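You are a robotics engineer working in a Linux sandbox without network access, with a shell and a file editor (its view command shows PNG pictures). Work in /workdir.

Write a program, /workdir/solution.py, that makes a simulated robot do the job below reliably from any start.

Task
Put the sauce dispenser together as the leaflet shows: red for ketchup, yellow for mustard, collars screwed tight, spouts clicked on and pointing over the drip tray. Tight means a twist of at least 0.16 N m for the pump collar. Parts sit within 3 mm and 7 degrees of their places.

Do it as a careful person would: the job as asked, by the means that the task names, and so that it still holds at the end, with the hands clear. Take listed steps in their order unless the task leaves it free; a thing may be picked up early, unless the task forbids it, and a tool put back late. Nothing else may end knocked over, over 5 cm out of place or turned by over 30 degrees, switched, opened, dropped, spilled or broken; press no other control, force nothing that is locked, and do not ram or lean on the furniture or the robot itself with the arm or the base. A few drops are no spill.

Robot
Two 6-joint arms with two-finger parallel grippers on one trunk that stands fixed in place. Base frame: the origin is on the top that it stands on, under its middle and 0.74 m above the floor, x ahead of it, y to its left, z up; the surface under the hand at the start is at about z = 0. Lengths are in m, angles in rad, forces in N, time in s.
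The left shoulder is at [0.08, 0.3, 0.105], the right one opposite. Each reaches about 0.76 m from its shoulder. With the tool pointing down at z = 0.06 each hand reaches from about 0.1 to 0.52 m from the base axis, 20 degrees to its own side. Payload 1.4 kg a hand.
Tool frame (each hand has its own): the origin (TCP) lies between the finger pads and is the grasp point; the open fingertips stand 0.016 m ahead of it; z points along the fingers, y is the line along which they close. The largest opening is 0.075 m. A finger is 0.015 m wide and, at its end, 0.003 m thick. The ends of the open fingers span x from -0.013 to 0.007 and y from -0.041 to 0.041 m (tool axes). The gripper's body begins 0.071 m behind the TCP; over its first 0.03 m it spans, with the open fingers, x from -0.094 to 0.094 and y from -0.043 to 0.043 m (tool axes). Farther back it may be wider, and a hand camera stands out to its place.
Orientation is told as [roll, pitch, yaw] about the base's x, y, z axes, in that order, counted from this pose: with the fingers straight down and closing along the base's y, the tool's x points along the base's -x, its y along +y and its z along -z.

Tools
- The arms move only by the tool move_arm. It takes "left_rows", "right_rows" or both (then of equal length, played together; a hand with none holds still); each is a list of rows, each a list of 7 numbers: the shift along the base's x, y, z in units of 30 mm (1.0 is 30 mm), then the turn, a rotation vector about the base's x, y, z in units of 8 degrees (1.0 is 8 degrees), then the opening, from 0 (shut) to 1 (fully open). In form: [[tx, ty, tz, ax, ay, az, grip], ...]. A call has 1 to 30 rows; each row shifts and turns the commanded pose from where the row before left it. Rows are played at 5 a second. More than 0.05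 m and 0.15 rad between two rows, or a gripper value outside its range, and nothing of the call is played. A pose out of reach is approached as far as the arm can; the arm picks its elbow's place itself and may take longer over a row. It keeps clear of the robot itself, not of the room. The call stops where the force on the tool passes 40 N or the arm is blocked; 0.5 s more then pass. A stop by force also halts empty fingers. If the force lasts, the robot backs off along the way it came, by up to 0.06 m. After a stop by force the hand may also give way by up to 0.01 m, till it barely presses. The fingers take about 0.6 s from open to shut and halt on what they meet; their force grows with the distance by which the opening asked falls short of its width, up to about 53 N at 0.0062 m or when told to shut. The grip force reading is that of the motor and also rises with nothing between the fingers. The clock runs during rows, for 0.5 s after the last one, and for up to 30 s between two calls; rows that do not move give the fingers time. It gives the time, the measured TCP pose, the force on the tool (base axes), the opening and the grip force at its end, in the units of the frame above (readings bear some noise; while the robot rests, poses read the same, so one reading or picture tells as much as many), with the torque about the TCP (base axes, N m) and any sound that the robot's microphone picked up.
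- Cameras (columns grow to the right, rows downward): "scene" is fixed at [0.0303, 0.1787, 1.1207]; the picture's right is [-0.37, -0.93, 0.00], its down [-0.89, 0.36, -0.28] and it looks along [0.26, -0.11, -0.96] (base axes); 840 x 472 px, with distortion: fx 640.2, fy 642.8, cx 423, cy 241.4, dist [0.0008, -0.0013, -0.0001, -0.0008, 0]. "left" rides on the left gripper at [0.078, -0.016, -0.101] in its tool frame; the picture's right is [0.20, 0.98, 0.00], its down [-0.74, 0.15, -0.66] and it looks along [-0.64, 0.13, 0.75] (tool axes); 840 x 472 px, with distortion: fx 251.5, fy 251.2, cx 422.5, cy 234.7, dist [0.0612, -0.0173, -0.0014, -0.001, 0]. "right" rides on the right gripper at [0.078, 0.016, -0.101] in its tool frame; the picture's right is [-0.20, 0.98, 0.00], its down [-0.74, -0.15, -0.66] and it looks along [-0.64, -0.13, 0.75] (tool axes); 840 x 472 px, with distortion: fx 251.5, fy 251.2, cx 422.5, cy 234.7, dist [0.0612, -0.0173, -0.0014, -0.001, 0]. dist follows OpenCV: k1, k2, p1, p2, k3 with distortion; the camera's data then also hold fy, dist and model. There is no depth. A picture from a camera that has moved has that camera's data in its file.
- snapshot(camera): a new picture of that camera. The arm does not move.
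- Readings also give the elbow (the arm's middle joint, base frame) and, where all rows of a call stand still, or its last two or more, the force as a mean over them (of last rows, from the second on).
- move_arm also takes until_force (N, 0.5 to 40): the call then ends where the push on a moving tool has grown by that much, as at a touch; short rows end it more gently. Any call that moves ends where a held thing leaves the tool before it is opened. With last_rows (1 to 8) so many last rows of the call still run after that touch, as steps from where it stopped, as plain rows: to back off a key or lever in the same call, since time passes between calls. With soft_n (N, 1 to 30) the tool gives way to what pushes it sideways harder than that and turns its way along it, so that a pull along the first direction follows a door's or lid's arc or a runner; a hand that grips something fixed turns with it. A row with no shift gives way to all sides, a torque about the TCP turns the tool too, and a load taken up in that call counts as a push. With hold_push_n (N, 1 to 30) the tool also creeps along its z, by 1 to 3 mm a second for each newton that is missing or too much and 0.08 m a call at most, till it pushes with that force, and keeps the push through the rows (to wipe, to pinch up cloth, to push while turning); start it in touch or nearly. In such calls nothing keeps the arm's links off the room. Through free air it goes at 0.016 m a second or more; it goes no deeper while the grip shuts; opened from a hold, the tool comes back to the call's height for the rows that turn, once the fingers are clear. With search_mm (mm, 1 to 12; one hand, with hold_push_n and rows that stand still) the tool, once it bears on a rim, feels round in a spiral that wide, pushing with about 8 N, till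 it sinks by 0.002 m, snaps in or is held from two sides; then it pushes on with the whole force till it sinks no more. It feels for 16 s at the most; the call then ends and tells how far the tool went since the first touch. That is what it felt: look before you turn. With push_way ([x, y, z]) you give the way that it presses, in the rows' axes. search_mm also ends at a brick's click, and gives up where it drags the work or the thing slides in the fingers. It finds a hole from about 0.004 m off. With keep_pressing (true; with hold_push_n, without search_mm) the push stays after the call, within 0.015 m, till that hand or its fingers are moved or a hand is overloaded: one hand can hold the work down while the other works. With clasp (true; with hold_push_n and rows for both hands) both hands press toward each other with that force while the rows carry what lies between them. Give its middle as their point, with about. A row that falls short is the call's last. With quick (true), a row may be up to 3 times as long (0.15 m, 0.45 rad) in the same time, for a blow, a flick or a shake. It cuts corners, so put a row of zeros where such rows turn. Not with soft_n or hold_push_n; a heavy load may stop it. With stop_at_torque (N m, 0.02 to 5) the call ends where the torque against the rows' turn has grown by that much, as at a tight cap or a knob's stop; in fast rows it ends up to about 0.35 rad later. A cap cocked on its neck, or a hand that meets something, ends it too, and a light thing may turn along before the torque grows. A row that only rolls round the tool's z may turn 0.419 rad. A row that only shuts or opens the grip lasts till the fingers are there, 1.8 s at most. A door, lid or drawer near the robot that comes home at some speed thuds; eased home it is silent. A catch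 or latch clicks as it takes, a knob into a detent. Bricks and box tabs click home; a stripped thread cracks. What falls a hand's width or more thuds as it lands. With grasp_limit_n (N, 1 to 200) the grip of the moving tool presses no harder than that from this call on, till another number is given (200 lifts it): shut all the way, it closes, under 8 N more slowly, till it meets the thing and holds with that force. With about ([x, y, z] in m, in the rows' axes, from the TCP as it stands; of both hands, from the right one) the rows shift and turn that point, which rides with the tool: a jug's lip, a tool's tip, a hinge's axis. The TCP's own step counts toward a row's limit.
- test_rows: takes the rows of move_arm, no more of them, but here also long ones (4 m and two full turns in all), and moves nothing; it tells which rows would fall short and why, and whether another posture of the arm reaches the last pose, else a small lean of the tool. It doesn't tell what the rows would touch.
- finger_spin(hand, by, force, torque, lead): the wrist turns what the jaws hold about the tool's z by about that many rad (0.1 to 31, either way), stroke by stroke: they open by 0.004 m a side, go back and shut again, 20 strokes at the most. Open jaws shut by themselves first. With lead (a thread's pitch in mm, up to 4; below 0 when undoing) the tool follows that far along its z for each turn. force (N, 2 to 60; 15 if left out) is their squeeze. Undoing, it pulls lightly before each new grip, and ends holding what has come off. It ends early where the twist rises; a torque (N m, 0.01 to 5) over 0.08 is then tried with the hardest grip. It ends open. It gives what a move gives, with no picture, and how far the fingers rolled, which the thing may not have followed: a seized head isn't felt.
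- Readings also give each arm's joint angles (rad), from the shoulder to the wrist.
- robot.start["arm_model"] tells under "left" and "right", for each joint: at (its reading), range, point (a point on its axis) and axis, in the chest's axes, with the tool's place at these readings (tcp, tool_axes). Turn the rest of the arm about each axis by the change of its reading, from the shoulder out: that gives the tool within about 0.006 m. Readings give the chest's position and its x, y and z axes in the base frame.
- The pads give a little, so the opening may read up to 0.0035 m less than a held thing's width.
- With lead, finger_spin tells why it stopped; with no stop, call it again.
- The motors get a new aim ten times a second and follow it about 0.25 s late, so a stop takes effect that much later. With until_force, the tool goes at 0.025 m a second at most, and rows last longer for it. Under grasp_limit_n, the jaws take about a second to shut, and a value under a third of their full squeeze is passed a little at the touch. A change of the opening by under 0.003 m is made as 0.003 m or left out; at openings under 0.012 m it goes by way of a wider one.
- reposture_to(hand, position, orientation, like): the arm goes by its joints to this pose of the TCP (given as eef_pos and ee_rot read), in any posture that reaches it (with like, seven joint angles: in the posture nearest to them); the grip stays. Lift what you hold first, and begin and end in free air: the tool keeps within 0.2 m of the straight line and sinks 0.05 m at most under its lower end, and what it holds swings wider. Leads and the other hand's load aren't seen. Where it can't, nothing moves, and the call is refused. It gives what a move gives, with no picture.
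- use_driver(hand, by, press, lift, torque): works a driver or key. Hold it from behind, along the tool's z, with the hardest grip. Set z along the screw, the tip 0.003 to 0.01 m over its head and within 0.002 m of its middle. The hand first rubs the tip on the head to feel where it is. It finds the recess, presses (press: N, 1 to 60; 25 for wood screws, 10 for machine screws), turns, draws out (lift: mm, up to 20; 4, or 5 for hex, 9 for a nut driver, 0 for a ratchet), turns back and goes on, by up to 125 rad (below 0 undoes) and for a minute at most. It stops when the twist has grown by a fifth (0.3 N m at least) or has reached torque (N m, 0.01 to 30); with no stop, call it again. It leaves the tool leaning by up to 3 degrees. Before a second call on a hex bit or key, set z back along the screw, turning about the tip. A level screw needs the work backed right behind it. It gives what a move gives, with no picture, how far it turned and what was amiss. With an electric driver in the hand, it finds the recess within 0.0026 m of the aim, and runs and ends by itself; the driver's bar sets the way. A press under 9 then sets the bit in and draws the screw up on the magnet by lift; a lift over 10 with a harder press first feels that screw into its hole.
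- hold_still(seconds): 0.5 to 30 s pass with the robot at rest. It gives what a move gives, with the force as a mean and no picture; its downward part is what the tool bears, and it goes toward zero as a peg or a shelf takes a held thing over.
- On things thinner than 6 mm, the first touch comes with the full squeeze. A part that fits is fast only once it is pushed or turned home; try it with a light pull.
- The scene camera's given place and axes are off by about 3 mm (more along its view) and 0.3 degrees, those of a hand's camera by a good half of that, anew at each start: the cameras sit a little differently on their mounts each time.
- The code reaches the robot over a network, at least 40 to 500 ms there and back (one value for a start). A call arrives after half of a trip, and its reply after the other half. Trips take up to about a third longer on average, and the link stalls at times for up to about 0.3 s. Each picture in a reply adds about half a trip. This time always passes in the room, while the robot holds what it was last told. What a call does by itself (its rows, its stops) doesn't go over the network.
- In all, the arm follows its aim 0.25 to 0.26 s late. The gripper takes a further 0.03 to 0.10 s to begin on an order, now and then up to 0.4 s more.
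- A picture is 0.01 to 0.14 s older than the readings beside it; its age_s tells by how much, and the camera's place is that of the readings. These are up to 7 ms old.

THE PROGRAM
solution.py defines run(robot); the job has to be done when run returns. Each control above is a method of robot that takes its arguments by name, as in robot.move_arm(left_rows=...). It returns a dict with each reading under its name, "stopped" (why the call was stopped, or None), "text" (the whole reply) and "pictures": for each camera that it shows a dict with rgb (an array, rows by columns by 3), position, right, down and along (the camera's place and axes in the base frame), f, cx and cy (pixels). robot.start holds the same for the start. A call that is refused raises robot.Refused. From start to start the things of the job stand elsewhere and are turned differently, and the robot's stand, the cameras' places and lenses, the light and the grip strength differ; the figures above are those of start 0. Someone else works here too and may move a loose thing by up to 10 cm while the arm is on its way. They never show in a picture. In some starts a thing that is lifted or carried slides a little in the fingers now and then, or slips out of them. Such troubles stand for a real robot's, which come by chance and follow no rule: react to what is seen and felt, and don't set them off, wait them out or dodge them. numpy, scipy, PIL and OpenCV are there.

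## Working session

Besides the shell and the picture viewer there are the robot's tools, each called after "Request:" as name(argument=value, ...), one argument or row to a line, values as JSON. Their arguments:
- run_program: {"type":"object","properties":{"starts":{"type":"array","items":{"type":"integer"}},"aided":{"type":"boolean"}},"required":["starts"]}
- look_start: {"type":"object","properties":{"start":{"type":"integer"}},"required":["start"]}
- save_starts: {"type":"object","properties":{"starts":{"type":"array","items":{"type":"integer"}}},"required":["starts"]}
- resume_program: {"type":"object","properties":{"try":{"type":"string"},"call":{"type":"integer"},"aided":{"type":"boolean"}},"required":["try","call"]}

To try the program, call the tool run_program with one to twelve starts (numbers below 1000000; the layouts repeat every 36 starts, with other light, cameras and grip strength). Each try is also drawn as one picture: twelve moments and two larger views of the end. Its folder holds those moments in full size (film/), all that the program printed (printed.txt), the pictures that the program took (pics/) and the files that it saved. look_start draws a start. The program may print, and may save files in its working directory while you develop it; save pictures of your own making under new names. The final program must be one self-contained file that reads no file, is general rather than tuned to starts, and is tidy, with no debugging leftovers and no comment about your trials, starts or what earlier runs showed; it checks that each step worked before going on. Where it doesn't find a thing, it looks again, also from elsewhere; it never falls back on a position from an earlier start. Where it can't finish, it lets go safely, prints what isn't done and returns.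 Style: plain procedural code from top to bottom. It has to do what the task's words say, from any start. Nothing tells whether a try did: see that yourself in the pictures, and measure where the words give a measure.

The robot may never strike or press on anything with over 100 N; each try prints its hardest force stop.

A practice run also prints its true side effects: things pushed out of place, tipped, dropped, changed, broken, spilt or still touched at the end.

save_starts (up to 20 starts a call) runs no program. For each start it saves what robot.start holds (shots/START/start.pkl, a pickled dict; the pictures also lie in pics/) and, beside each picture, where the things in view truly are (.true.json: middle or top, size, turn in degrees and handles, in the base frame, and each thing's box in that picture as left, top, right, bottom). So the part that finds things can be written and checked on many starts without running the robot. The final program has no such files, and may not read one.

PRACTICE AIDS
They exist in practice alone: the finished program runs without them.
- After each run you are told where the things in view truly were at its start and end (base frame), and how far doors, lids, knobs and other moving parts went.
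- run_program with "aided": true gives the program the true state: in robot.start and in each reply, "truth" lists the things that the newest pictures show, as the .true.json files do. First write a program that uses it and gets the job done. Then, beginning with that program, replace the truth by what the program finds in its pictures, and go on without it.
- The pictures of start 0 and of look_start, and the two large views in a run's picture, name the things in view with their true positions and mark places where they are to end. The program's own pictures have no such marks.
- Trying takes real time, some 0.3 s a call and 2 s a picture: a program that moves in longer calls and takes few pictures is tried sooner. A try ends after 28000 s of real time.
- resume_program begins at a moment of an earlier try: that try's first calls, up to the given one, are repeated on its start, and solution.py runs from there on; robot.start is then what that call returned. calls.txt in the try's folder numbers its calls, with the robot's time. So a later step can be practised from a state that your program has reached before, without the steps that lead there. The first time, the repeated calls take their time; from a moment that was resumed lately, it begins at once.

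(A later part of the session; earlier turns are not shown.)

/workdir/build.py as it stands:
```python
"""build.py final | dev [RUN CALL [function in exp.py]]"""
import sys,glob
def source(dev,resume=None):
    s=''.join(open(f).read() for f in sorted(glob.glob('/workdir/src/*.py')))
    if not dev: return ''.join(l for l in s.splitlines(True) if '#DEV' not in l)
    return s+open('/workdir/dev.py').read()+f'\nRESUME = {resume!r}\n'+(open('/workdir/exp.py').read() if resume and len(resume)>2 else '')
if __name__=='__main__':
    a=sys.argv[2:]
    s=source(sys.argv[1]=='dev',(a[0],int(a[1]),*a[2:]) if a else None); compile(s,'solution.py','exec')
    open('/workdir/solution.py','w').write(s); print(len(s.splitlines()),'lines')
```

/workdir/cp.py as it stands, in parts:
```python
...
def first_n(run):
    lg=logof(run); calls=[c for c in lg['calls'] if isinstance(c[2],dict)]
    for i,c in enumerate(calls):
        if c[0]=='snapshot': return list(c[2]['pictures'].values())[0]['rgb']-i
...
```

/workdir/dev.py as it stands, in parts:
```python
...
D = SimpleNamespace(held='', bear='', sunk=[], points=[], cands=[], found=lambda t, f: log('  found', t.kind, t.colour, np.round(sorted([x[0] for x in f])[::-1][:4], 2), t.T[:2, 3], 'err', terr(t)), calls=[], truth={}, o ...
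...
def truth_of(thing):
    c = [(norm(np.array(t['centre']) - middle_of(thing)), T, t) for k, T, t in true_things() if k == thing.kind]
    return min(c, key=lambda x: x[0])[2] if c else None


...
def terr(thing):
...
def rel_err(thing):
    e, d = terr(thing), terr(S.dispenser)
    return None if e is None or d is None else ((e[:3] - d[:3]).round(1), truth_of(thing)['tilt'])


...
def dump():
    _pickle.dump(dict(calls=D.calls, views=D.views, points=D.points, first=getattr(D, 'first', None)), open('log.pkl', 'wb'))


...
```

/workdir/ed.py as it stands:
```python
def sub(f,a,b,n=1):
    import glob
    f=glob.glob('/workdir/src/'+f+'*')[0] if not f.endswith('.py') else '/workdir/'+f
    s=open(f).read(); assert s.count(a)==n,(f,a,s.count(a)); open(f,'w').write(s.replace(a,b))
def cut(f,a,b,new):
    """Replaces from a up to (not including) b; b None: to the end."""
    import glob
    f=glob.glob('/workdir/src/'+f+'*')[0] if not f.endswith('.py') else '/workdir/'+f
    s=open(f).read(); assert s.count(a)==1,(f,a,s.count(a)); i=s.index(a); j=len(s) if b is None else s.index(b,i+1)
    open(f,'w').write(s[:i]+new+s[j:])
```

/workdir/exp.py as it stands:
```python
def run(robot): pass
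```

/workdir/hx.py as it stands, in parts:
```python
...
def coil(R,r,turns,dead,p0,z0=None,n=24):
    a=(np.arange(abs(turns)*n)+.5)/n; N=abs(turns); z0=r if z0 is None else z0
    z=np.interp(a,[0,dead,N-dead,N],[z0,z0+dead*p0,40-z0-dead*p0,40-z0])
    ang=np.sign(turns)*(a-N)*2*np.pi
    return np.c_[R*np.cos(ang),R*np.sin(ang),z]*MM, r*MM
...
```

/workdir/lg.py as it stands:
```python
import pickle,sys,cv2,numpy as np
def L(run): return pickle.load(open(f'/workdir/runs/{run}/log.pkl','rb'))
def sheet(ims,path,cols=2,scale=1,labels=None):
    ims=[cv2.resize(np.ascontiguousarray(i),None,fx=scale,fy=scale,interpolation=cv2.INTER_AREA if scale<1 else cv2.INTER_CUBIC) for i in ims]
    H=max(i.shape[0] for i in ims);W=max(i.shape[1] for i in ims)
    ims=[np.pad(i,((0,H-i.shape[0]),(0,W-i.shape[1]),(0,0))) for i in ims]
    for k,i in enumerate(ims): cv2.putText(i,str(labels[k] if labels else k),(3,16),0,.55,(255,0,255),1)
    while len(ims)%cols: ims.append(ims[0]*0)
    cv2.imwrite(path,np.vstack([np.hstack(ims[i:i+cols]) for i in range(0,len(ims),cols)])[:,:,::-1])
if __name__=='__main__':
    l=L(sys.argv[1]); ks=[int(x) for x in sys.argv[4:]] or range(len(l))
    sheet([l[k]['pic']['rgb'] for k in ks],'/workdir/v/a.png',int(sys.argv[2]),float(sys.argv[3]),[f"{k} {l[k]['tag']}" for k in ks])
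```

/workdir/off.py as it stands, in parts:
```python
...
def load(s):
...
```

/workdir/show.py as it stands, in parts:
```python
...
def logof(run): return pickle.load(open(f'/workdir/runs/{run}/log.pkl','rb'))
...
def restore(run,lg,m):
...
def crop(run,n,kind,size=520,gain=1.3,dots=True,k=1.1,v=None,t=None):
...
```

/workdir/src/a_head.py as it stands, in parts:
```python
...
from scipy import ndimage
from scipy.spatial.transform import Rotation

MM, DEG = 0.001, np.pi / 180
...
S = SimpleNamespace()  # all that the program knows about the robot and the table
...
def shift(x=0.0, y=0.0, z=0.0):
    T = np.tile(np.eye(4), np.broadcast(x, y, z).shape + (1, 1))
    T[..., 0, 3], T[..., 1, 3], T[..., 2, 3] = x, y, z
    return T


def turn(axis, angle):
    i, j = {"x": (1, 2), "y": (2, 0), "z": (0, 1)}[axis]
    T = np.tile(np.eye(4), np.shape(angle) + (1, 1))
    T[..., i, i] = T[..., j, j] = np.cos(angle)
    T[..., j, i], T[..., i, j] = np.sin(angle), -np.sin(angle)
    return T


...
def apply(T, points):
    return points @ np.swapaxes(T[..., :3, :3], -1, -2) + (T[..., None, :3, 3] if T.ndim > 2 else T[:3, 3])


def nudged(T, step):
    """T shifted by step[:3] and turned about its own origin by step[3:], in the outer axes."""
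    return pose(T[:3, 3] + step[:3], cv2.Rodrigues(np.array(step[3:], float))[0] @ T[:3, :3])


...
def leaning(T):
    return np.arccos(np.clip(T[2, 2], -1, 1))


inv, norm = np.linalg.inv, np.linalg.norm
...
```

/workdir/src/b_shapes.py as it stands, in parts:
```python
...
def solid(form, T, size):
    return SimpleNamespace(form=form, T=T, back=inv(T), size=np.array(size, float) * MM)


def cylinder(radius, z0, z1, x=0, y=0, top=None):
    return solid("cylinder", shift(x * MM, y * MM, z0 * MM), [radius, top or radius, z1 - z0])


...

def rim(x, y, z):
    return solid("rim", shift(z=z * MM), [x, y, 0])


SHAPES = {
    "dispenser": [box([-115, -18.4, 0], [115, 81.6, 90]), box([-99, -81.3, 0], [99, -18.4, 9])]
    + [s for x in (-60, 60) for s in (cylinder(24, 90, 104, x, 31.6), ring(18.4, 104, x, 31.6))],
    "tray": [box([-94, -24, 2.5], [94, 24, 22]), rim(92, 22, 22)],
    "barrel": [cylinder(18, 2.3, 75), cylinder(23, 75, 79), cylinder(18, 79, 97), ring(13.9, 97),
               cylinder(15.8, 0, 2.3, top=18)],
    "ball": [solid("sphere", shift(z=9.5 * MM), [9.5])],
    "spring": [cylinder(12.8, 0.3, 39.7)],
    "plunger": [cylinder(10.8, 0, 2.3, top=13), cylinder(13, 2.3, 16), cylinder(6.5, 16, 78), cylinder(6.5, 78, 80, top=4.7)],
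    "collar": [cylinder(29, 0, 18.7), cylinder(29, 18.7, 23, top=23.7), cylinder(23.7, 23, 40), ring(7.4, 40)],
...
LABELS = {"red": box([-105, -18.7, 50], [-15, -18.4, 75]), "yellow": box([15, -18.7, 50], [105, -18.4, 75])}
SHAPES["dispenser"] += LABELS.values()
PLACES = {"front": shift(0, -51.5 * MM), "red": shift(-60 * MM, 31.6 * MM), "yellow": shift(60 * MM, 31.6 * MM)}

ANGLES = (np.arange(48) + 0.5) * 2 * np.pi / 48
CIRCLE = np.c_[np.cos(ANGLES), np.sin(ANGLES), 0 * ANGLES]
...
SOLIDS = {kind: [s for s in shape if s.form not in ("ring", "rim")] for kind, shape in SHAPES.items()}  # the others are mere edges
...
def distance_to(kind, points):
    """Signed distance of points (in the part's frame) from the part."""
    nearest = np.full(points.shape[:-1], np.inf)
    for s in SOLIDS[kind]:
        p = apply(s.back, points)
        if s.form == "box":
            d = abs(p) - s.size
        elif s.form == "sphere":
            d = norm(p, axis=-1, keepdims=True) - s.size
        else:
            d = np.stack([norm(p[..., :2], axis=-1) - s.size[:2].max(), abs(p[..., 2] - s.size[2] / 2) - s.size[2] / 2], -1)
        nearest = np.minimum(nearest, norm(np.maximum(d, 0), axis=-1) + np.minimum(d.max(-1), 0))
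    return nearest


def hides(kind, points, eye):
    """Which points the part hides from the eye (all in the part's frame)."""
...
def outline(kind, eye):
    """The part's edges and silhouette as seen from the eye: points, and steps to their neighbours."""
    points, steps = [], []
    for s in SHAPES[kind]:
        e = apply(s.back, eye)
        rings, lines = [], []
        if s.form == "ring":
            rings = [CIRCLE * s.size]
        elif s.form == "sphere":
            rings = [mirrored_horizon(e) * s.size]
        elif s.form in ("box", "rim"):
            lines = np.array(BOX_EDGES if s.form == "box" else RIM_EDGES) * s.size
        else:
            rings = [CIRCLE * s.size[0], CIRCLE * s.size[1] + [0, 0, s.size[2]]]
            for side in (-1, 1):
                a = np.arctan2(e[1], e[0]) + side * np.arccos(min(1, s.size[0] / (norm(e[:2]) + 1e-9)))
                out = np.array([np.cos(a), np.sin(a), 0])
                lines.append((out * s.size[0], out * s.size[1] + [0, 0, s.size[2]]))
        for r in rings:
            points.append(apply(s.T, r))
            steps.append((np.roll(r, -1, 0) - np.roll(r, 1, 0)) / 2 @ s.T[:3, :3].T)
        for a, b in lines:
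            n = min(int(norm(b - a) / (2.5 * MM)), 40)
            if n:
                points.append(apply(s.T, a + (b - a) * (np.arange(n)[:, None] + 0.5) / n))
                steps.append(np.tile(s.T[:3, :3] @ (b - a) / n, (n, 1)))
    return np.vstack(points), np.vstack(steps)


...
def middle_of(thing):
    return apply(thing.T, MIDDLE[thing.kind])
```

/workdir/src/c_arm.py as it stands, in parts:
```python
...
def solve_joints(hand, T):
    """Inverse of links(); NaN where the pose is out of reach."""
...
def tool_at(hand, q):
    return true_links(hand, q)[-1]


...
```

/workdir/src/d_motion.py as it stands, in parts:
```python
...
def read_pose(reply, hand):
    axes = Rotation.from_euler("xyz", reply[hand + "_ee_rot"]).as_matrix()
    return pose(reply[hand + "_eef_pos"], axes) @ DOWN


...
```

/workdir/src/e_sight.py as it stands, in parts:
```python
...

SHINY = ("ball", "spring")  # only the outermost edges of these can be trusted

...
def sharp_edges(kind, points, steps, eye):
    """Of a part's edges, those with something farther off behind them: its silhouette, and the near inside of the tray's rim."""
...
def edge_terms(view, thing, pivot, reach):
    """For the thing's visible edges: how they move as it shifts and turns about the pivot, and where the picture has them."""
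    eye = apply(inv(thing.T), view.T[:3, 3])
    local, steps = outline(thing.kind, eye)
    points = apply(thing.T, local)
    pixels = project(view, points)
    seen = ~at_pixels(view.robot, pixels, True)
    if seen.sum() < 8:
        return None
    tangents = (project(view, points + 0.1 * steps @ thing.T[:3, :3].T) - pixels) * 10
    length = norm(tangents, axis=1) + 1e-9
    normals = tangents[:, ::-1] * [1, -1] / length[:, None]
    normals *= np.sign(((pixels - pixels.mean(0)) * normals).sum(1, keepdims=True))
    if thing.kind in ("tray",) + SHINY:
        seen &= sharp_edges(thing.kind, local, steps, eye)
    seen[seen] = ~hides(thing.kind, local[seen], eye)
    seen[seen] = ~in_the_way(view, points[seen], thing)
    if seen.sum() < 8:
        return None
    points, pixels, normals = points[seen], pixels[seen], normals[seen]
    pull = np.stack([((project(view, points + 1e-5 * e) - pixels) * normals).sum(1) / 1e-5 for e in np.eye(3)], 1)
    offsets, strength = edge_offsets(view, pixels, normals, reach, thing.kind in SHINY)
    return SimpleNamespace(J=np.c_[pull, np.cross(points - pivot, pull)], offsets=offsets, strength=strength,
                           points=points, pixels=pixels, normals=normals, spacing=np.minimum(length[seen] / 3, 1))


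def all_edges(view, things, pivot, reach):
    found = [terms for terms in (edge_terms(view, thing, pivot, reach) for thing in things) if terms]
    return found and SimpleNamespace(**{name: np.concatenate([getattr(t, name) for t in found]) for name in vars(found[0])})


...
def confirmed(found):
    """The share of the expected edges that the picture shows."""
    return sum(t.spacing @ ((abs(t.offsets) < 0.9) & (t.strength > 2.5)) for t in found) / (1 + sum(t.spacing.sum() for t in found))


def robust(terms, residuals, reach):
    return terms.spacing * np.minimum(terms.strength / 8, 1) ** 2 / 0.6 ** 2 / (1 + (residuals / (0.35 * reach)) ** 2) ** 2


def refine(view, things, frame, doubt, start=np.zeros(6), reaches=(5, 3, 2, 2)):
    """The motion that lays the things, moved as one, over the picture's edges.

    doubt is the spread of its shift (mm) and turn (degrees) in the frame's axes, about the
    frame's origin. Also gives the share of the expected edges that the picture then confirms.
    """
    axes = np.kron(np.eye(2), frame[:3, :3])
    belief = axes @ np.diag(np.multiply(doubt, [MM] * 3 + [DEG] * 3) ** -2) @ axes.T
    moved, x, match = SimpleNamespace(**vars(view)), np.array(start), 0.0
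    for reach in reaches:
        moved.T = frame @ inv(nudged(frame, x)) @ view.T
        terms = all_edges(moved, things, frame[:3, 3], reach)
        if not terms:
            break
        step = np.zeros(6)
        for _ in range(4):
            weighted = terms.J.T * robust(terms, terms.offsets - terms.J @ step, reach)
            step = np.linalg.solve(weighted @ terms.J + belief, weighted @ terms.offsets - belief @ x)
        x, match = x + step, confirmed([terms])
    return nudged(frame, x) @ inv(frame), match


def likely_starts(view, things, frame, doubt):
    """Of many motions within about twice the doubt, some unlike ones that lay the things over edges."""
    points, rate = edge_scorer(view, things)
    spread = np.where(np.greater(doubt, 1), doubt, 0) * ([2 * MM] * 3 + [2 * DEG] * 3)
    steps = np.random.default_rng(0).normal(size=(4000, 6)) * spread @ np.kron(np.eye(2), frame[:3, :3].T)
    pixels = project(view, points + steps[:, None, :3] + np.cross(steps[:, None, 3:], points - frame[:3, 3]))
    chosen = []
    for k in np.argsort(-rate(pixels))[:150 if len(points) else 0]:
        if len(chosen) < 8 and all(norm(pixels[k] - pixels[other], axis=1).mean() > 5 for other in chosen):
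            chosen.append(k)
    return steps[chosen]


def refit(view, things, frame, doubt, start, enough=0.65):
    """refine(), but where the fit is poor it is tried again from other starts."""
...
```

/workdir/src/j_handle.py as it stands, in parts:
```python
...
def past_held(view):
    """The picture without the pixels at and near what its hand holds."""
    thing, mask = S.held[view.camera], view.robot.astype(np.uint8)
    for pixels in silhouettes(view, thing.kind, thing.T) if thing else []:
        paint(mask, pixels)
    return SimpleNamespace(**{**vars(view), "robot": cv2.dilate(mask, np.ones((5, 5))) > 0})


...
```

View /workdir/v/a.png

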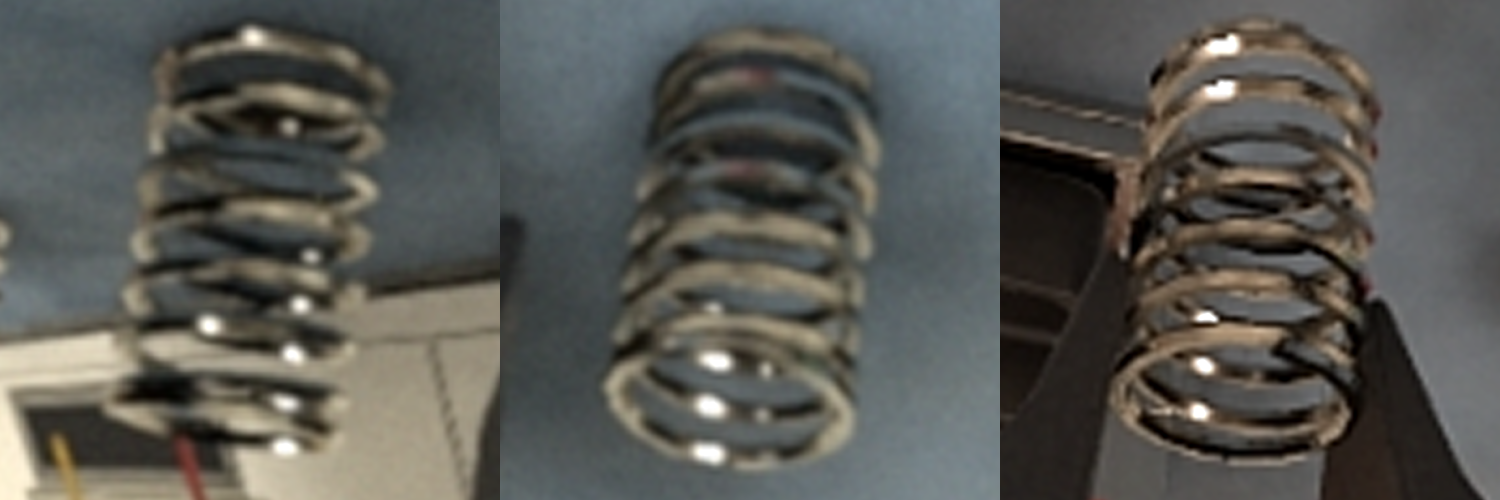

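```bash
cd /workdir && python3 - <<'E'
from ed import *
sub('b','''def rim(x, y, z):''','''def coil(radius, wire, z):
    return solid("coil", shift(z=z * MM), [radius, wire])


def rim(x, y, z):''')
sub('b','''"spring": [cylinder(12.8, 0.3, 39.7)],''','''"spring": [cylinder(13, 0, 40)],''')
sub('b','''SHAPES["dispenser"] += LABELS.values()
''','''SHAPES["dispenser"] += LABELS.values()
COILS = [coil(12, 1, z) for z in np.linspace(1, 39, 7)]  # what is seen of a spring
''')
sub('b','''    for s in SHAPES[kind]:
        e = apply(s.back, eye)''','''    for s in COILS if kind == "spring" else SHAPES[kind]:
        e = apply(s.back, eye)''')
sub('b','''        elif s.form == "sphere":
            rings = [mirrored''','''        elif s.form == "coil":
            across = np.cross(CIRCLE[:, [1, 0, 2]] * [-1, 1, 0], CIRCLE * s.size[0] - e)
            rings = [CIRCLE * s.size[0] + side * s.size[1] * across / norm(across, axis=1, keepdims=True) for side in (-1, 1)]
        elif s.form == "sphere":
            rings = [mirrored''')
sub('e','''    if thing.kind in ("tray",) + SHINY:
        seen &= sharp_edges(thing.kind, local, steps, eye)
    seen[seen] = ~hides(thing.kind, local[seen], eye)
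''','''    if thing.kind in ("tray", "ball"):
        seen &= sharp_edges(thing.kind, local, steps, eye)
    if thing.kind != "spring":
        seen[seen] = ~hides(thing.kind, local[seen], eye)
''')
sub('e','reach, thing.kind in SHINY)','reach, thing.kind == "ball")')
E
cat > hv.py <<'E'
"""Collects the picks of some runs, with the true in-hand place."""
from cp import *
import copy
D.out=open('/dev/null','w')
def picks(runs):
  out=[]
  for run in runs:
    lg=logof(run); V=lg['views']; calls=[c for c in lg['calls'] if isinstance(c[2],dict)]; n0=first_n(run)
    for i,m in enumerate(V):
        if m['tag'] not in('held','lifted') or V[i-1]['tag']!='loose' or i+1>=len(V): continue
        hand=m['camera']; nxt=[x for x in V[i+1:i+3] if x['tag']=='high']
        if not nxt: continue
        vl=restore(run,lg,V[i-1]); k=[j for j,t in enumerate(m['things']) if t.state=='held'][0]; th=m['things'][k]
        lo=min((t for t in S.things if t.kind==th.kind),key=lambda t:norm(t.T[:2,3]-th.T[:2,3]))
        g=[c for c in calls[V[i-1]['n']-n0:m['n']-n0] if 'grasp_limit_n' in c[1]][-1]
        tool=tool_at(hand,solve_joints(hand,read_pose(g[2],hand))); nom=inv(tool)@lo.T
        c=np.array([0,0,.019]) if th.kind=='tray' else np.array([0,0,{'barrel':.091,'spring':.032,'plunger':.068,'collar':.034,'spout':.014,'ball':.0095}[th.kind]])
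        y=apply(nom,c)[1]; nom=shift(y=(np.sign(y)*.023 if th.kind=='tray' and abs(y)<.04 else 0 if th.kind!='tray' else y)-y)@nom
        vh=restore(run,lg,nxt[0]); S.held[hand]=t=[t for t in S.things if t.state=='held'][0]
        marks=[S.dispenser]+[x for x in S.things if x.state=='fitted' and x.kind in('barrel','collar')]
        mo,ma=refit(past_held(vh),marks,S.dispenser.T@shift(z=.05),[4,4,3,.5,.5,.7],np.zeros(6))
        toolh=inv(mo)@vh.T@inv(nudged(S.mount[hand],S.calibration[hand][9:]))
        d=terr(S.dispenser); p=np.array(truth_of(t)['centre']); dc=np.array(truth_of(S.dispenser)['centre'])
        p=middle_of(S.dispenser)+apply(turn('z',d[3]*DEG*0),p-dc)
        true=apply(inv(toolh),p)
        v=restore(run,lg,m); toolv=v.T@inv(nudged(S.mount[hand],S.calibration[hand][9:])); t=[t for t in S.things if t.state=='held'][0]
        v.tones=None
        out.append(SimpleNamespace(run=run,n=m['n'],hand=hand,v=v,things=S.things,t=t,tool=toolv,nom=nom,true=true,cam=apply(inv(toolv),v.T[:3,3]),tilt=np.arccos(-toolv[2,2])/DEG))
  return out
CENTRE={'tray':11,'barrel':48.5,'spring':20,'plunger':40,'collar':20,'ball':9.5}
def err(p,ih):
    c=np.array([0,0,CENTRE[p.t.kind]])*MM if p.t.kind!='spout' else np.array([0,-.035,.015])
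    e=apply(ih,c)-p.true; ray=p.true-p.cam; ray/=norm(ray); a=np.cross([0,1,0],ray); a/=norm(a)
    return np.array([e@ray,e@a,e@np.cross(ray,a)])/MM
if __name__=='__main__':
    P=picks(sys.argv[1:]); pickle.dump(P,open('picks.pkl','wb'))
E
python3 hv.py 017_start21 018_start21 019_start21 019_start4 && cat > t.py <<'E'
from hv import *
P=pickle.load(open('picks.pkl','rb'))
for p in sorted(P,key=lambda p:p.t.kind):
    if p.t.kind=='ball': continue
    S.things=p.things; s=f"{p.run[:3]} {p.n:3d} {p.t.kind:7s} {p.hand[0]} {p.tilt:2.0f} nom {err(p,p.nom).round(1)}"
    for dbt in ([1.5,.7,1.5,.5,2,.5],[.4,.2,.4,.2,.5,.2]):
        p.t.T=p.tool@p.nom; mo,ma=refine(p.v,[p.t],p.tool,dbt,reaches=(5,3,2,2)); s+=f" | {ma:.2f} {err(p,inv(p.tool)@mo@p.t.T).round(1)}"
    print(s)
E
python3 t.py
```

```text
017 101 barrel  l 24 nom [ 1.  -0.5 -0.6] | 0.82 [-0.2  0.4 -0.3] | 0.81 [ 0.1  0.4 -0.3]
017 134 barrel  l 36 nom [-0.6 -1.  -1.3] | 0.92 [-1.  -0.5 -1.1] | 0.92 [-1.  -0.5 -1.1]
018 167 barrel  l 24 nom [ 0.9  0.1 -0.1] | 0.81 [-0.2  0.5 -0.1] | 0.80 [ 0.1  0.6 -0.2]
018 196 barrel  r 23 nom [ 0.8 -0.4 -0.7] | 0.83 [ 1.  -0.2 -0.5] | 0.83 [ 0.9 -0.2 -0.5]
019  95 barrel  l 24 nom [-1.3 -0.3 -0.4] | 0.84 [-1.2 -0.2 -0.4] | 0.85 [-1.3 -0.2 -0.4]
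019 128 barrel  r 24 nom [ 0.1 -0.7  0.1] | 0.82 [-0.4 -0.3 -0.2] | 0.84 [-0.3 -0.3 -0.2]
019  87 barrel  l 23 nom [-0.2  0.5 -2.4] | 0.85 [ 0.3  0.4 -0.2] | 0.46 [-0.2  0.4 -1.5]
019 122 barrel  r 23 nom [-1.7 -2.5  0.2] | 0.86 [-2.2 -2.4 -0.5] | 0.87 [-2.2 -2.5 -0.4]
019 420 collar  l 24 nom [ 0.5 -1.3  0.5] | 0.67 [ 0.3 -0.3  0.9] | 0.68 [ 0.2 -0.4  0.8]
018 366 plunger r 35 nom [-1.5  0.4 -1.4] | 0.93 [-0.9  0.9 -1.4] | 0.93 [-1.2  0.9 -1.5]
019 282 plunger r 36 nom [-0.6  0.5 -1.3] | 0.96 [ 0.   0.7 -1.1] | 0.95 [-0.2  0.7 -1.2]
019 328 plunger l 24 nom [-7.5  0.7  0.9] | 0.95 [-6.1 -0.2  0.5] | 0.87 [-6.7  0.2  0.5]
019 359 plunger r 25 nom [-8.6  3.5 -1.6] | 0.71 [-8.7  4.2 -0.5] | 0.56 [-9.   4.3 -1.1]
019 393 plunger r 37 nom [-7.6  2.4 -1.7] | 0.66 [-7.3  2.4 -0.9] | 0.50 [-8.2  2.4 -1.6]
018 277 spring  l 25 nom [-1.1  0.6  0.6] | 0.68 [0.9 0.5 1. ] | 0.65 [-0.4  0.4  0.8]
018 315 spring  l 24 nom [2.1 0.9 0.3] | 0.68 [2.3 1.  0.5] | 0.68 [1.9 0.9 0.4]
019 206 spring  l 25 nom [ 0.2 -0.2 -0.1] | 0.63 [2.1 0.1 0.2] | 0.65 [0.8 0.  0.1]
019 237 spring  l 24 nom [ 1.6 -0.1 -0.6] | 0.67 [ 2.  -0.  -0.3] | 0.66 [ 1.5 -0.1 -0.4]
019 209 spring  l 46 nom [ 0.4  0.8 -1.2] | 0.53 [-0.1  0.6 -0.7] | 0.51 [ 0.3  0.7 -1. ]
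019 348 spring  r 46 nom [0.5 0.1 1.5] | 0.49 [1.3 0.1 0.9] | 0.48 [0.5 0.1 1.5]
017  44 tray    l  1 nom [ 2.5 -0.1 -1.9] | 0.56 [ 3.1  0.6 -1. ] | 0.51 [ 2.7  0.8 -2.2]
017  74 tray    l  2 nom [ 1.6  0.5 -0.7] | 0.80 [ 3.1  2.  -0.8] | 0.80 [ 2.1  1.1 -0.7]
018  42 tray    l  1 nom [ 3.  -0.4 -1.6] | 0.76 [ 2.7  0.3 -1.1] | 0.80 [ 2.6  0.2 -1.1]
018 103 tray    r  1 nom [3.2 1.4 1.2] | 0.51 [3.  1.5 0.6] | 0.34 [2.8 1.6 1. ]
018 132 tray    r 24 nom [1.8 1.  1.1] | 0.75 [2.2 1.4 0.4] | 0.62 [1.7 0.9 0.8]
019  42 tray    l  1 nom [ 3.2  0.2 -1.7] | 0.80 [ 2.7  0.6 -1. ] | 0.80 [ 2.6  0.5 -1.1]
019  48 tray    l 14 nom [ 1.5  2.2 -3.1] | 0.63 [-1.3  0.1 -3. ] | 0.40 [ 1.5  2.4 -3.3]
```

```bash
cd /workdir && grep "lifted" runs/019_start21/dbg.txt | sed -n '8,12p' | cut -c1-60; python3 - <<'E'
import json
for t in json.load(open('/workdir/shots/21/pics/000_scene.true.json'))['things']:
    if 'plunger' in t['name']: print(t)
E
cat > t.py <<'E'
from hv import *
run='019_start21'; lg=logof(run)
for n in (330,337,294):
  m=[m for m in lg['views'] if m['n']==n][-1]
  for g in (1,2.2,.5):
    v=restore(run,lg,m); t=[t for t in S.things if t.state=='held'][0]
    v.image=cv2.GaussianBlur((v.rgb/128.)**g*128/g,(0,0),.6).astype(np.float32)
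    mo,ma=refine(v,[t],t.T@shift(z=.068),[3,3,3,2,2,2],reaches=(5,3,2,2,2)); t.T=mo@t.T; print(n,g,round(ma,2),rel_err(t),leaning(t.T)/DEG)
m=[m for m in lg['views'] if m['n']==330][-1]
ims=[]
for n in (330,284):
  m=[m for m in lg['views'] if m['n']==n][-1];v=restore(run,lg,m); t=[t for t in S.things if t.state=='held'][0]
  ims.append(crop(run,n,'plunger',700,1.3,k=.95,v=v,t=t))
  e=np.array(rel_err(t)[0])*MM; t.T=shift(*-e)@t.T
  if n==330: ims.append(crop(run,n,'plunger',700,1.3,k=.95,v=v,t=t))
sheet([i[:,170:530] for i in ims],'v/a.png',3,1,['fit','at truth','red'])
E
python3 t.py
```

```text
[282 358s]   lifted 12.2 held 0.96 [-0.125  0.401  0.646  0.
[328 410s]   lifted 12.5 held 0.95 [-0.39  -0.557  0.571 -0.
[359 449s]   lifted 12.5 held 0.70 [ 0.054  1.43   0.575  0.
[393 483s]   lifted 12.7 held 0.64 [-0.832  1.553  0.716  0.
[420 517s]   lifted 48.7 held 0.69 [ 0.66   0.394  0.309  0.
{'name': 'pump plunger', 'centre': [0.323, -0.182, 0.04], 'size': [0.026, 0.026, 0.08], 'yaw': -66.0, 'tilt': 0, 'foot_top_z': [0.0, 0.08], 'box': [561, 335, 584, 353]}
{'name': 'pump plunger', 'centre': [0.444, 0.13, 0.04], 'size': [0.026, 0.026, 0.08], 'yaw': -131.0, 'tilt': 0, 'foot_top_z': [0.0, 0.08], 'box': [426, 194, 441, 218]}
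330 1 0.94 (array([-1.7,  1.9,  3. ]), 2) 1.0956698063478711
330 2.2 0.95 (array([-1.4,  1.7,  2.7]), 2) 1.2242872072250992
330 0.5 0.94 (array([-1.2,  1.3,  2.2]), 2) 1.6557787215270627
337 1 0.94 (array([-3.1,  1.7,  3. ]), 3) 1.3299531899855075
337 2.2 0.91 (array([-2.6,  1.5,  2.6]), 3) 1.3153285644298522
337 0.5 0.92 (array([-2.1,  0.7,  1.7]), 3) 2.2316634572776866
294 1 0.89 (array([-0.6, -2. ,  0.8]), 1) 1.3277788628903628
294 2.2 0.83 (array([-1.6, -3.2,  1.7]), 1) 0.8150237161452567
294 0.5 0.86 (array([-0.2, -1.4,  0.5]), 1) 2.507553596431583
```

View /workdir/v/a.png

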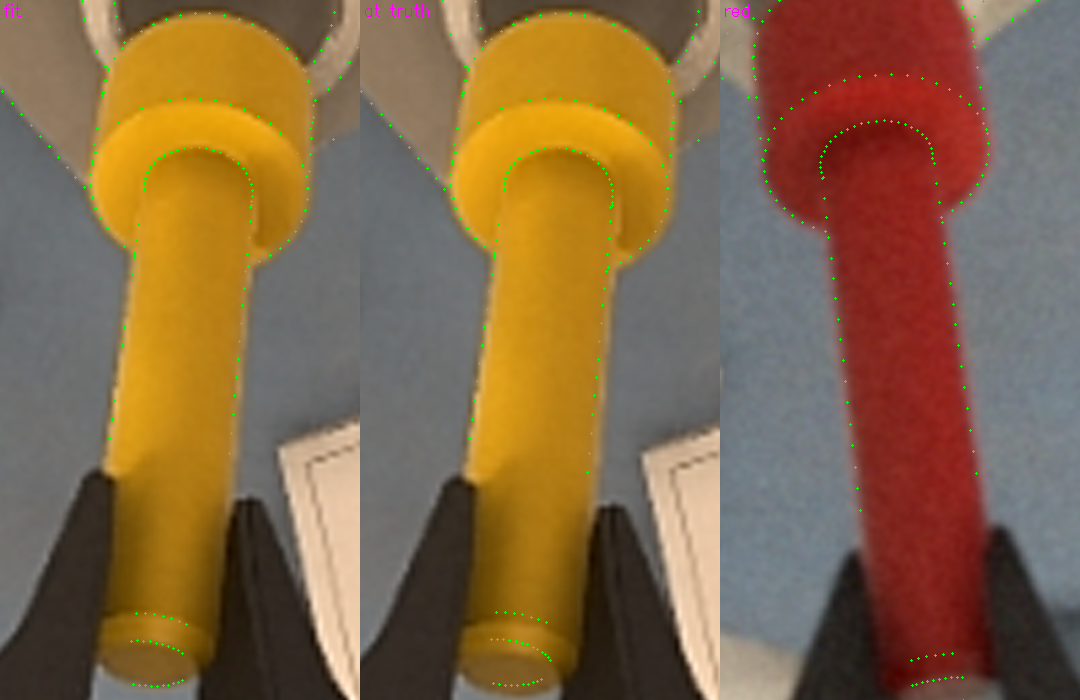

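```bash
cd /workdir && cat > t.py <<'E'
from hv import *
V=[]
for run in('018_start21','019_start21'):
  lg=logof(run)
  for m in lg['views']:
    if m['tag'] in('high','seated'):
      v=restore(run,lg,m)
      ts=[t for t in S.things if t.kind=='plunger' and t.T[2,3]>.05 and norm(middle_of(t)-v.T[:3,3])<.22]
      for t in ts: V.append((run,m,v,t,t.T,S.things,S.dispenser,dict(S.held)))
def setshape(kind,sh):
    SHAPES[kind][:]=sh; SOLIDS[kind][:]=[s for s in sh if s.form not in('ring','rim')]
R={}
for r in (6.5,6.75,7):
  setshape('plunger',[cylinder(10.8,0,2.3,top=13),cylinder(13,2.3,16),cylinder(r,16,78),cylinder(r,78,80,top=r-1.8)])
  for run,m,v,t,T0,things,d,h in V:
    S.things,S.dispenser,D.truth=things,d,m['truth']; t.T=T0
    e=rel_err(t)
    if e is None or norm(e[0])>12: continue
    t.T=shift(*-e[0]*MM)@T0
    mo,ma=refine(v,[t],t.T@shift(z=.04),[3,3,3,1.5,1.5,1],reaches=(4,3,2,2,2)); t.T=mo@t.T
    ray=middle_of(t)-v.T[:3,3]; R.setdefault((run[:3],m['n'],m['tag'],t.colour,m['camera'][0],round(norm(ray)*1e3)),[]).append(f"{ma:.2f} {rel_err(t)[0]@ray/norm(ray):5.1f}")
for k in R: print(*k,' | '.join(R[k]))
E
python3 t.py
```

```text
018 368 high red r 147 0.90  -0.8
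018 401 high red r 147 0.94  -1.1 | 0.95  -0.2
018 414 high red r 147 0.90   0.9
018 431 seated red r 184 0.90  -0.4
019 284 high red r 147 0.94   0.9
019 299 high red r 147 0.91  -1.2
019 316 seated red r 185 0.92  -0.8
019 330 high red l 172 0.91  -8.8
019 330 high yellow l 156 0.94  -3.5 | 0.98  -2.9
019 346 seated red l 174 0.91 -10.5
019 346 seated yellow l 188 0.93  -8.8
019 361 high yellow r 156 0.91  -2.1 | 0.94  -2.2 | 0.92  -1.5
019 378 seated yellow r 190 0.90  -7.2
019 395 high yellow r 150 0.90  -2.2
019 408 seated yellow r 187 0.91  -3.6
019 422 high red l 192 0.87  -1.6
019 437 seated red l 175 0.83  -4.3
018 368 high red r 148 0.88  -0.1 | 0.81  -0.3
018 414 high red r 148 0.91   1.7 | 0.82   1.8
018 431 seated red r 188 0.93   3.5
019 284 high red r 148 0.95   1.5 | 0.86   1.4
019 299 high red r 148 0.90  -0.6 | 0.82  -0.7
019 316 seated red r 190 0.92   4.0
019 330 high red l 177 0.92  -4.6
019 346 seated red l 178 0.92  -6.0
019 346 seated yellow l 193 0.92  -4.6
019 378 seated yellow r 195 0.92  -2.8
019 395 high yellow r 151 0.95  -1.6 | 0.94  -0.9
019 408 seated yellow r 190 0.95  -0.6
019 422 high red l 194 0.92   0.1
019 437 seated red l 177 0.92  -2.5
018 401 high red r 148 0.91  -0.1
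018 431 seated red r 192 0.93   7.2
019 316 seated red r 193 0.92   7.5
019 330 high red l 182 0.88   0.2
019 330 high yellow l 157 0.97  -2.1
019 346 seated red l 183 0.91  -1.1
019 346 seated yellow l 197 0.93  -0.1
019 378 seated yellow r 199 0.93   1.3
019 408 seated yellow r 194 0.91   3.5
019 422 high red l 196 0.87   1.8
019 437 seated red l 180 0.91   0.1
```

```bash
cd /workdir && python3 - <<'E'
from ed import *
sub('b','cylinder(6.5, 16, 78), cylinder(6.5, 78, 80, top=4.7)','cylinder(6.8, 16, 78), cylinder(6.8, 78, 80, top=5)')
cut('e','''    axes = np.kron(np.eye(2), frame[:3, :3])
    belief''','def likely_starts','''    axes = np.kron(np.eye(2), frame[:3, :3])
    belief = block_diag(axes @ np.diag(np.multiply(doubt, [MM] * 3 + [DEG] * 3) ** -2) @ axes.T, SWELL ** -2)
    moved, x, match = SimpleNamespace(**vars(view)), np.array(start), 0.0
    for reach in reaches:
        moved.T = frame @ inv(nudged(frame, x)) @ view.T
        terms = all_edges(moved, things, frame[:3, 3], reach)
        if not terms:
            break
        J, step = np.c_[terms.J, np.ones(len(terms.J))], np.zeros(7)
        for _ in range(4):
            weighted = J.T * robust(terms, terms.offsets - J @ step, reach) * TRUST
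            step = np.linalg.solve(weighted @ J + belief, weighted @ terms.offsets - belief @ np.r_[x, 0])
        terms.offsets -= np.clip(step[6], -0.5, 0.5)
        x, match = x + step[:6], confirmed([terms])
    return nudged(frame, x) @ inv(frame), match


''')
sub('e','SHINY = (','SWELL, TRUST = 0.4, 1.0\nSHINY = (')
sub('a','from scipy.spatial','from scipy.linalg import block_diag\nfrom scipy.spatial')
E
cat > t.py <<'E'
from hv import *
import show
G=refine.__globals__
P=pickle.load(open('picks.pkl','rb'))
V=[]
for run in('018_start21','019_start21','019_start4'):
  lg=logof(run)
  for m in lg['views']:
    if m['tag'] in('seated','screw'):
      v=restore(run,lg,m)
      for t in S.things:
        if t.kind in('plunger','barrel','collar') and t.T[2,3]>.02 and norm(middle_of(t)-v.T[:3,3])<.22 and not (m['tag']=='screw' and m['n']%3): V.append((m,v,t,t.T,S.things,S.dispenser))
for sw,tr in((.001,1),(.4,1),(.4,.3),(.4,.1),(.2,.1),(.2,.03)):
  G['SWELL'],G['TRUST']=sw,tr; R={}
  for p in P:
    if p.t.kind=='ball' or (p.run[:3],p.n) in(('019',122),('019',48),('019',359),('019',393),('019',328)): continue
    S.things=p.things; p.t.T=p.tool@p.nom; mo,ma=refine(p.v,[p.t],p.tool,[1.5,.7,1.5,.5,2,.5],reaches=(7,4,2,2)); R.setdefault(p.t.kind,[]).append([ma,*err(p,inv(p.tool)@mo@p.t.T)])
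  for m,v,t,T0,things,d in V:
    S.things,S.dispenser,D.truth=things,d,m['truth']; t.T=T0; e=rel_err(t)
    if e is None or norm(e[0])>12: continue
    t.T=shift(*-e[0]*MM)@T0; mo,ma=refine(v,[t],t.T,[1.5,1.5,3,2,2,.01],reaches=(4,3,2,2)); t.T=mo@t.T
    if ma>.4: R.setdefault('s-'+t.kind,[]).append([ma,*rel_err(t)[0][[2,0,1]]])
    t.T=T0
  print(sw,tr,' '.join(f"{k} {np.mean(r,0)[0]:.2f} {np.mean(r,0)[1]:.1f}±{np.std(r,0)[1]:.1f}" for k,r in sorted(R.items())))
E
python3 t.py
```

```text
0.001 1 barrel 0.84 -0.3±0.7 collar 0.69 0.3±0.0 plunger 0.95 -0.0±0.5 s-barrel 0.77 -0.3±0.5 s-collar 0.69 0.1±1.2 s-plunger 0.91 0.8±1.2 spring 0.63 2.1±1.1 tray 0.73 2.4±0.4
0.4 1 barrel 0.84 0.1±1.1 collar 0.70 1.5±0.0 plunger 0.94 -0.6±0.5 s-barrel 0.76 -0.1±0.7 s-collar 0.68 -2.5±0.6 s-plunger 0.91 0.5±0.8 spring 0.63 2.0±0.5 tray 0.74 2.5±0.3
0.4 0.3 barrel 0.84 -0.3±0.8 collar 0.67 0.8±0.0 plunger 0.94 -0.7±0.5 s-barrel 0.77 -0.2±0.5 s-collar 0.68 -1.1±0.9 s-plunger 0.90 0.6±0.8 spring 0.62 1.1±0.7 tray 0.74 2.3±0.3
0.4 0.1 barrel 0.79 -0.3±0.7 collar 0.68 0.4±0.0 plunger 0.95 -0.8±0.5 s-barrel 0.76 -0.3±0.4 s-collar 0.67 -0.4±0.9 s-plunger 0.85 0.6±0.7 spring 0.61 0.8±0.8 tray 0.72 2.2±0.4
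0.2 0.1 barrel 0.79 -0.3±0.7 collar 0.68 0.3±0.0 plunger 0.95 -0.7±0.5 s-barrel 0.76 -0.2±0.4 s-collar 0.67 -0.1±1.0 s-plunger 0.85 0.6±0.7 spring 0.60 0.8±0.7 tray 0.71 2.2±0.4
0.2 0.03 barrel 0.78 -0.1±0.8 collar 0.69 0.2±0.0 plunger 0.94 -0.9±0.5 s-barrel 0.75 -0.2±0.3 s-collar 0.66 -0.2±0.7 s-plunger 0.82 0.4±0.5 spring 0.61 0.7±0.8 tray 0.70 2.2±0.4
```

```bash
cd /workdir && wc -l src/* && cat build.py && cat dev.py && cat lv.sh && cat ed.py
```

```text
   74 src/a_head.py
  159 src/b_shapes.py
  111 src/c_arm.py
  162 src/d_motion.py
  245 src/e_sight.py
  104 src/f_plan.py
  206 src/g_find.py
  118 src/h_calib.py
  122 src/i_grasp.py
  429 src/j_handle.py
  140 src/k_job.py
 1870 total
"""build.py final | dev [RUN CALL [function in exp.py]]"""
import sys,glob
def source(dev,resume=None):
    s=''.join(open(f).read() for f in sorted(glob.glob('/workdir/src/*.py')))
    if not dev: return ''.join(l for l in s.splitlines(True) if '#DEV' not in l)
    return s+open('/workdir/dev.py').read()+f'\nRESUME = {resume!r}\n'+(open('/workdir/exp.py').read() if resume and len(resume)>2 else '')
if __name__=='__main__':
    a=sys.argv[2:]
    s=source(sys.argv[1]=='dev',(a[0],int(a[1]),*a[2:]) if a else None); compile(s,'solution.py','exec')
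    open('/workdir/solution.py','w').write(s); print(len(s.splitlines()),'lines')


# ================================================================ DEV
import sys as _sys, pickle as _pickle, copy as _copy, time as _time, traceback as _tb, os as _os
np.set_printoptions(precision=3, suppress=True, linewidth=200)
D = SimpleNamespace(held='', bear='', sunk=[], points=[], cands=[], found=lambda t, f: log('  found', t.kind, t.colour, np.round(sorted([x[0] for x in f])[::-1][:4], 2), t.T[:2, 3], 'err', terr(t)), calls=[], truth={}, out=None, views=[], n=0, t0=_time.process_time())
KIND = {'sauce dispenser': 'dispenser', 'drip tray': 'tray', 'pump barrel': 'barrel', 'valve ball': 'ball', 'pump spring': 'spring',
        'pump plunger': 'plunger', 'pump collar': 'collar', 'pump spout': 'spout', 'ball rest': 'rest'}


def log(*a):
    print(f"[{D.n} {getattr(S, 'reply', {}).get('time', 0):.0f}s]", *a, file=D.out or _sys.stdout, flush=True)


class Rec:
    def __init__(self, robot):
        self.r, self.start, self.Refused = robot, robot.start, robot.Refused
        D.calls.append(('start', {}, robot.start))
        D.truth = robot.start.get('truth')

    def __getattr__(self, name):
        def call(**kw):
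            try:
                r = getattr(self.r, name)(**kw)
            except self.Refused as e:
                log('REFUSED', name, e); D.calls.append((name, kw, str(e)))
                raise
            D.n += 1
            std = ('time', 'left_', 'right_', 'chest', 'left joints', 'right joints', 'truth')
            note = ' | '.join(l for l in r['text'].split('\n') if not l.startswith(std))
            if name != 'snapshot' and (note or r['stopped']):
                log('  NOTE', name, r['stopped'], note[:400])
            if r.get('truth') and name == 'snapshot':
                D.truth = r['truth']
            slim = dict(r)
            if r.get('pictures'):
                slim['pictures'] = {c: {k: (v if k != 'rgb' else D.n) for k, v in p.items()} for c, p in r['pictures'].items()}
            D.calls.append((name, kw, slim))
            return r
        return call


def true_things(truth=None):
    out = []
    for t in truth or D.truth or []:
        if t['name'] in KIND:
            k = KIND[t['name']]
            T = shift(*t['centre'][:2], t['foot_top_z'][0]) @ turn('z', t['yaw'] * DEG)
            out.append((k, T @ shift(y=0.035) if k == 'spout' else T, t))
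    return out


def truth_of(thing):
    c = [(norm(np.array(t['centre']) - middle_of(thing)), T, t) for k, T, t in true_things() if k == thing.kind]
    return min(c, key=lambda x: x[0])[2] if c else None


def brief(t):
    return t and (t['name'], t['centre'], t['yaw'], t['tilt'], t['foot_top_z'])


def mark(tag, view):
    """Keeps the program's belief at a picture, for drawing it later."""
    D.views.append(dict(tag=tag, n=view.n, camera=view.camera, T=view.T.copy(), f=view.f, centre=view.centre, dist=view.dist,
                        things=_copy.deepcopy(S.things), q=dict(S.q), opening=dict(S.opening), calibration=dict(S.calibration),
                        robot=np.packbits(view.robot), truth=D.truth, grip=dict(S.grip), held={h: bool(t) for h, t in S.held.items()},
                        extra={k: _copy.deepcopy(getattr(S, k)) for k in ('scene_error', 'slack')}))


def terr(thing):
    t = truth_of(thing)
    if not t:
        return None
    e = (middle_of(thing) - t['centre']) / MM
    if thing.kind in HEADINGS:
        period = 360 if thing.kind in ('spout', 'dispenser') else 180
        e = np.r_[e, (heading(thing.T) / DEG - t['yaw'] + period / 2) % period - period / 2]
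    return e.round(1)


def rel_err(thing):
    e, d = terr(thing), terr(S.dispenser)
    return None if e is None or d is None else ((e[:3] - d[:3]).round(1), truth_of(thing)['tilt'])


def checkpoint(steps):
    state = {k: v for k, v in vars(S).items() if k not in ('robot', 'reply')}
    state['room'] = np.packbits(S.room == 0)
    D.points.append((D.n, list(steps), _copy.deepcopy(state)))
    dump()


def dump():
    _pickle.dump(dict(calls=D.calls, views=D.views, points=D.points, first=getattr(D, 'first', None)), open('log.pkl', 'wb'))


_run = run


def run(robot):
    D.out = open('dbg.txt', 'w')
    robot = Rec(robot)
    try:
        if RESUME:
            resumed(robot, *RESUME)
        else:
            _run(robot)
    except Exception:
        log(_tb.format_exc())
        print(_tb.format_exc()[-600:])
    log('cpu', round(_time.process_time() - D.t0))
    dump()


def resume(robot, run, n):
    """Takes up the state that an earlier try had at its checkpoint at call n."""
    lg = _pickle.load(open(f'/workdir/runs/{run}/log.pkl', 'rb'))
    D.first = lg.get('first') or lg['calls'][0][2]
    _, steps, state = [p for p in lg['points'] if p[0] == n][0]
    S.failed = []
    vars(S).update(state)
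    set_room(np.unpackbits(state['room']).reshape(MAP_SIZE) > 0)
    D.n, S.robot = n, robot
    take_readings(robot.start)
    return steps


def resumed(robot, run, n, then=None):
    steps = resume(robot, run, n)
    if then:
        return globals()[then](steps)
    while steps and carry_out(*steps[0]):
        steps.pop(0)
        checkpoint(steps)
    for hand in SIDE:
        park(hand)
    print('left', steps)
#!/bin/bash
# lv.sh RUN FROM TO [exclude pattern]
awk -v a=$2 -v b=$3 '{n=substr($1,2)+0; if(n>=a&&n<=b) print}' runs/$1/dbg.txt | grep -v "${4:-  found}" | sed -E 's/array//g; s/ +/ /g; s/pump //' | cut -c1-190
def sub(f,a,b,n=1):
    import glob
    f=glob.glob('/workdir/src/'+f+'*')[0] if not f.endswith('.py') else '/workdir/'+f
    s=open(f).read(); assert s.count(a)==n,(f,a,s.count(a)); open(f,'w').write(s.replace(a,b))
def cut(f,a,b,new):
    """Replaces from a up to (not including) b; b None: to the end."""
    import glob
    f=glob.glob('/workdir/src/'+f+'*')[0] if not f.endswith('.py') else '/workdir/'+f
    s=open(f).read(); assert s.count(a)==1,(f,a,s.count(a)); i=s.index(a); j=len(s) if b is None else s.index(b,i+1)
    open(f,'w').write(s[:i]+new+s[j:])
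```

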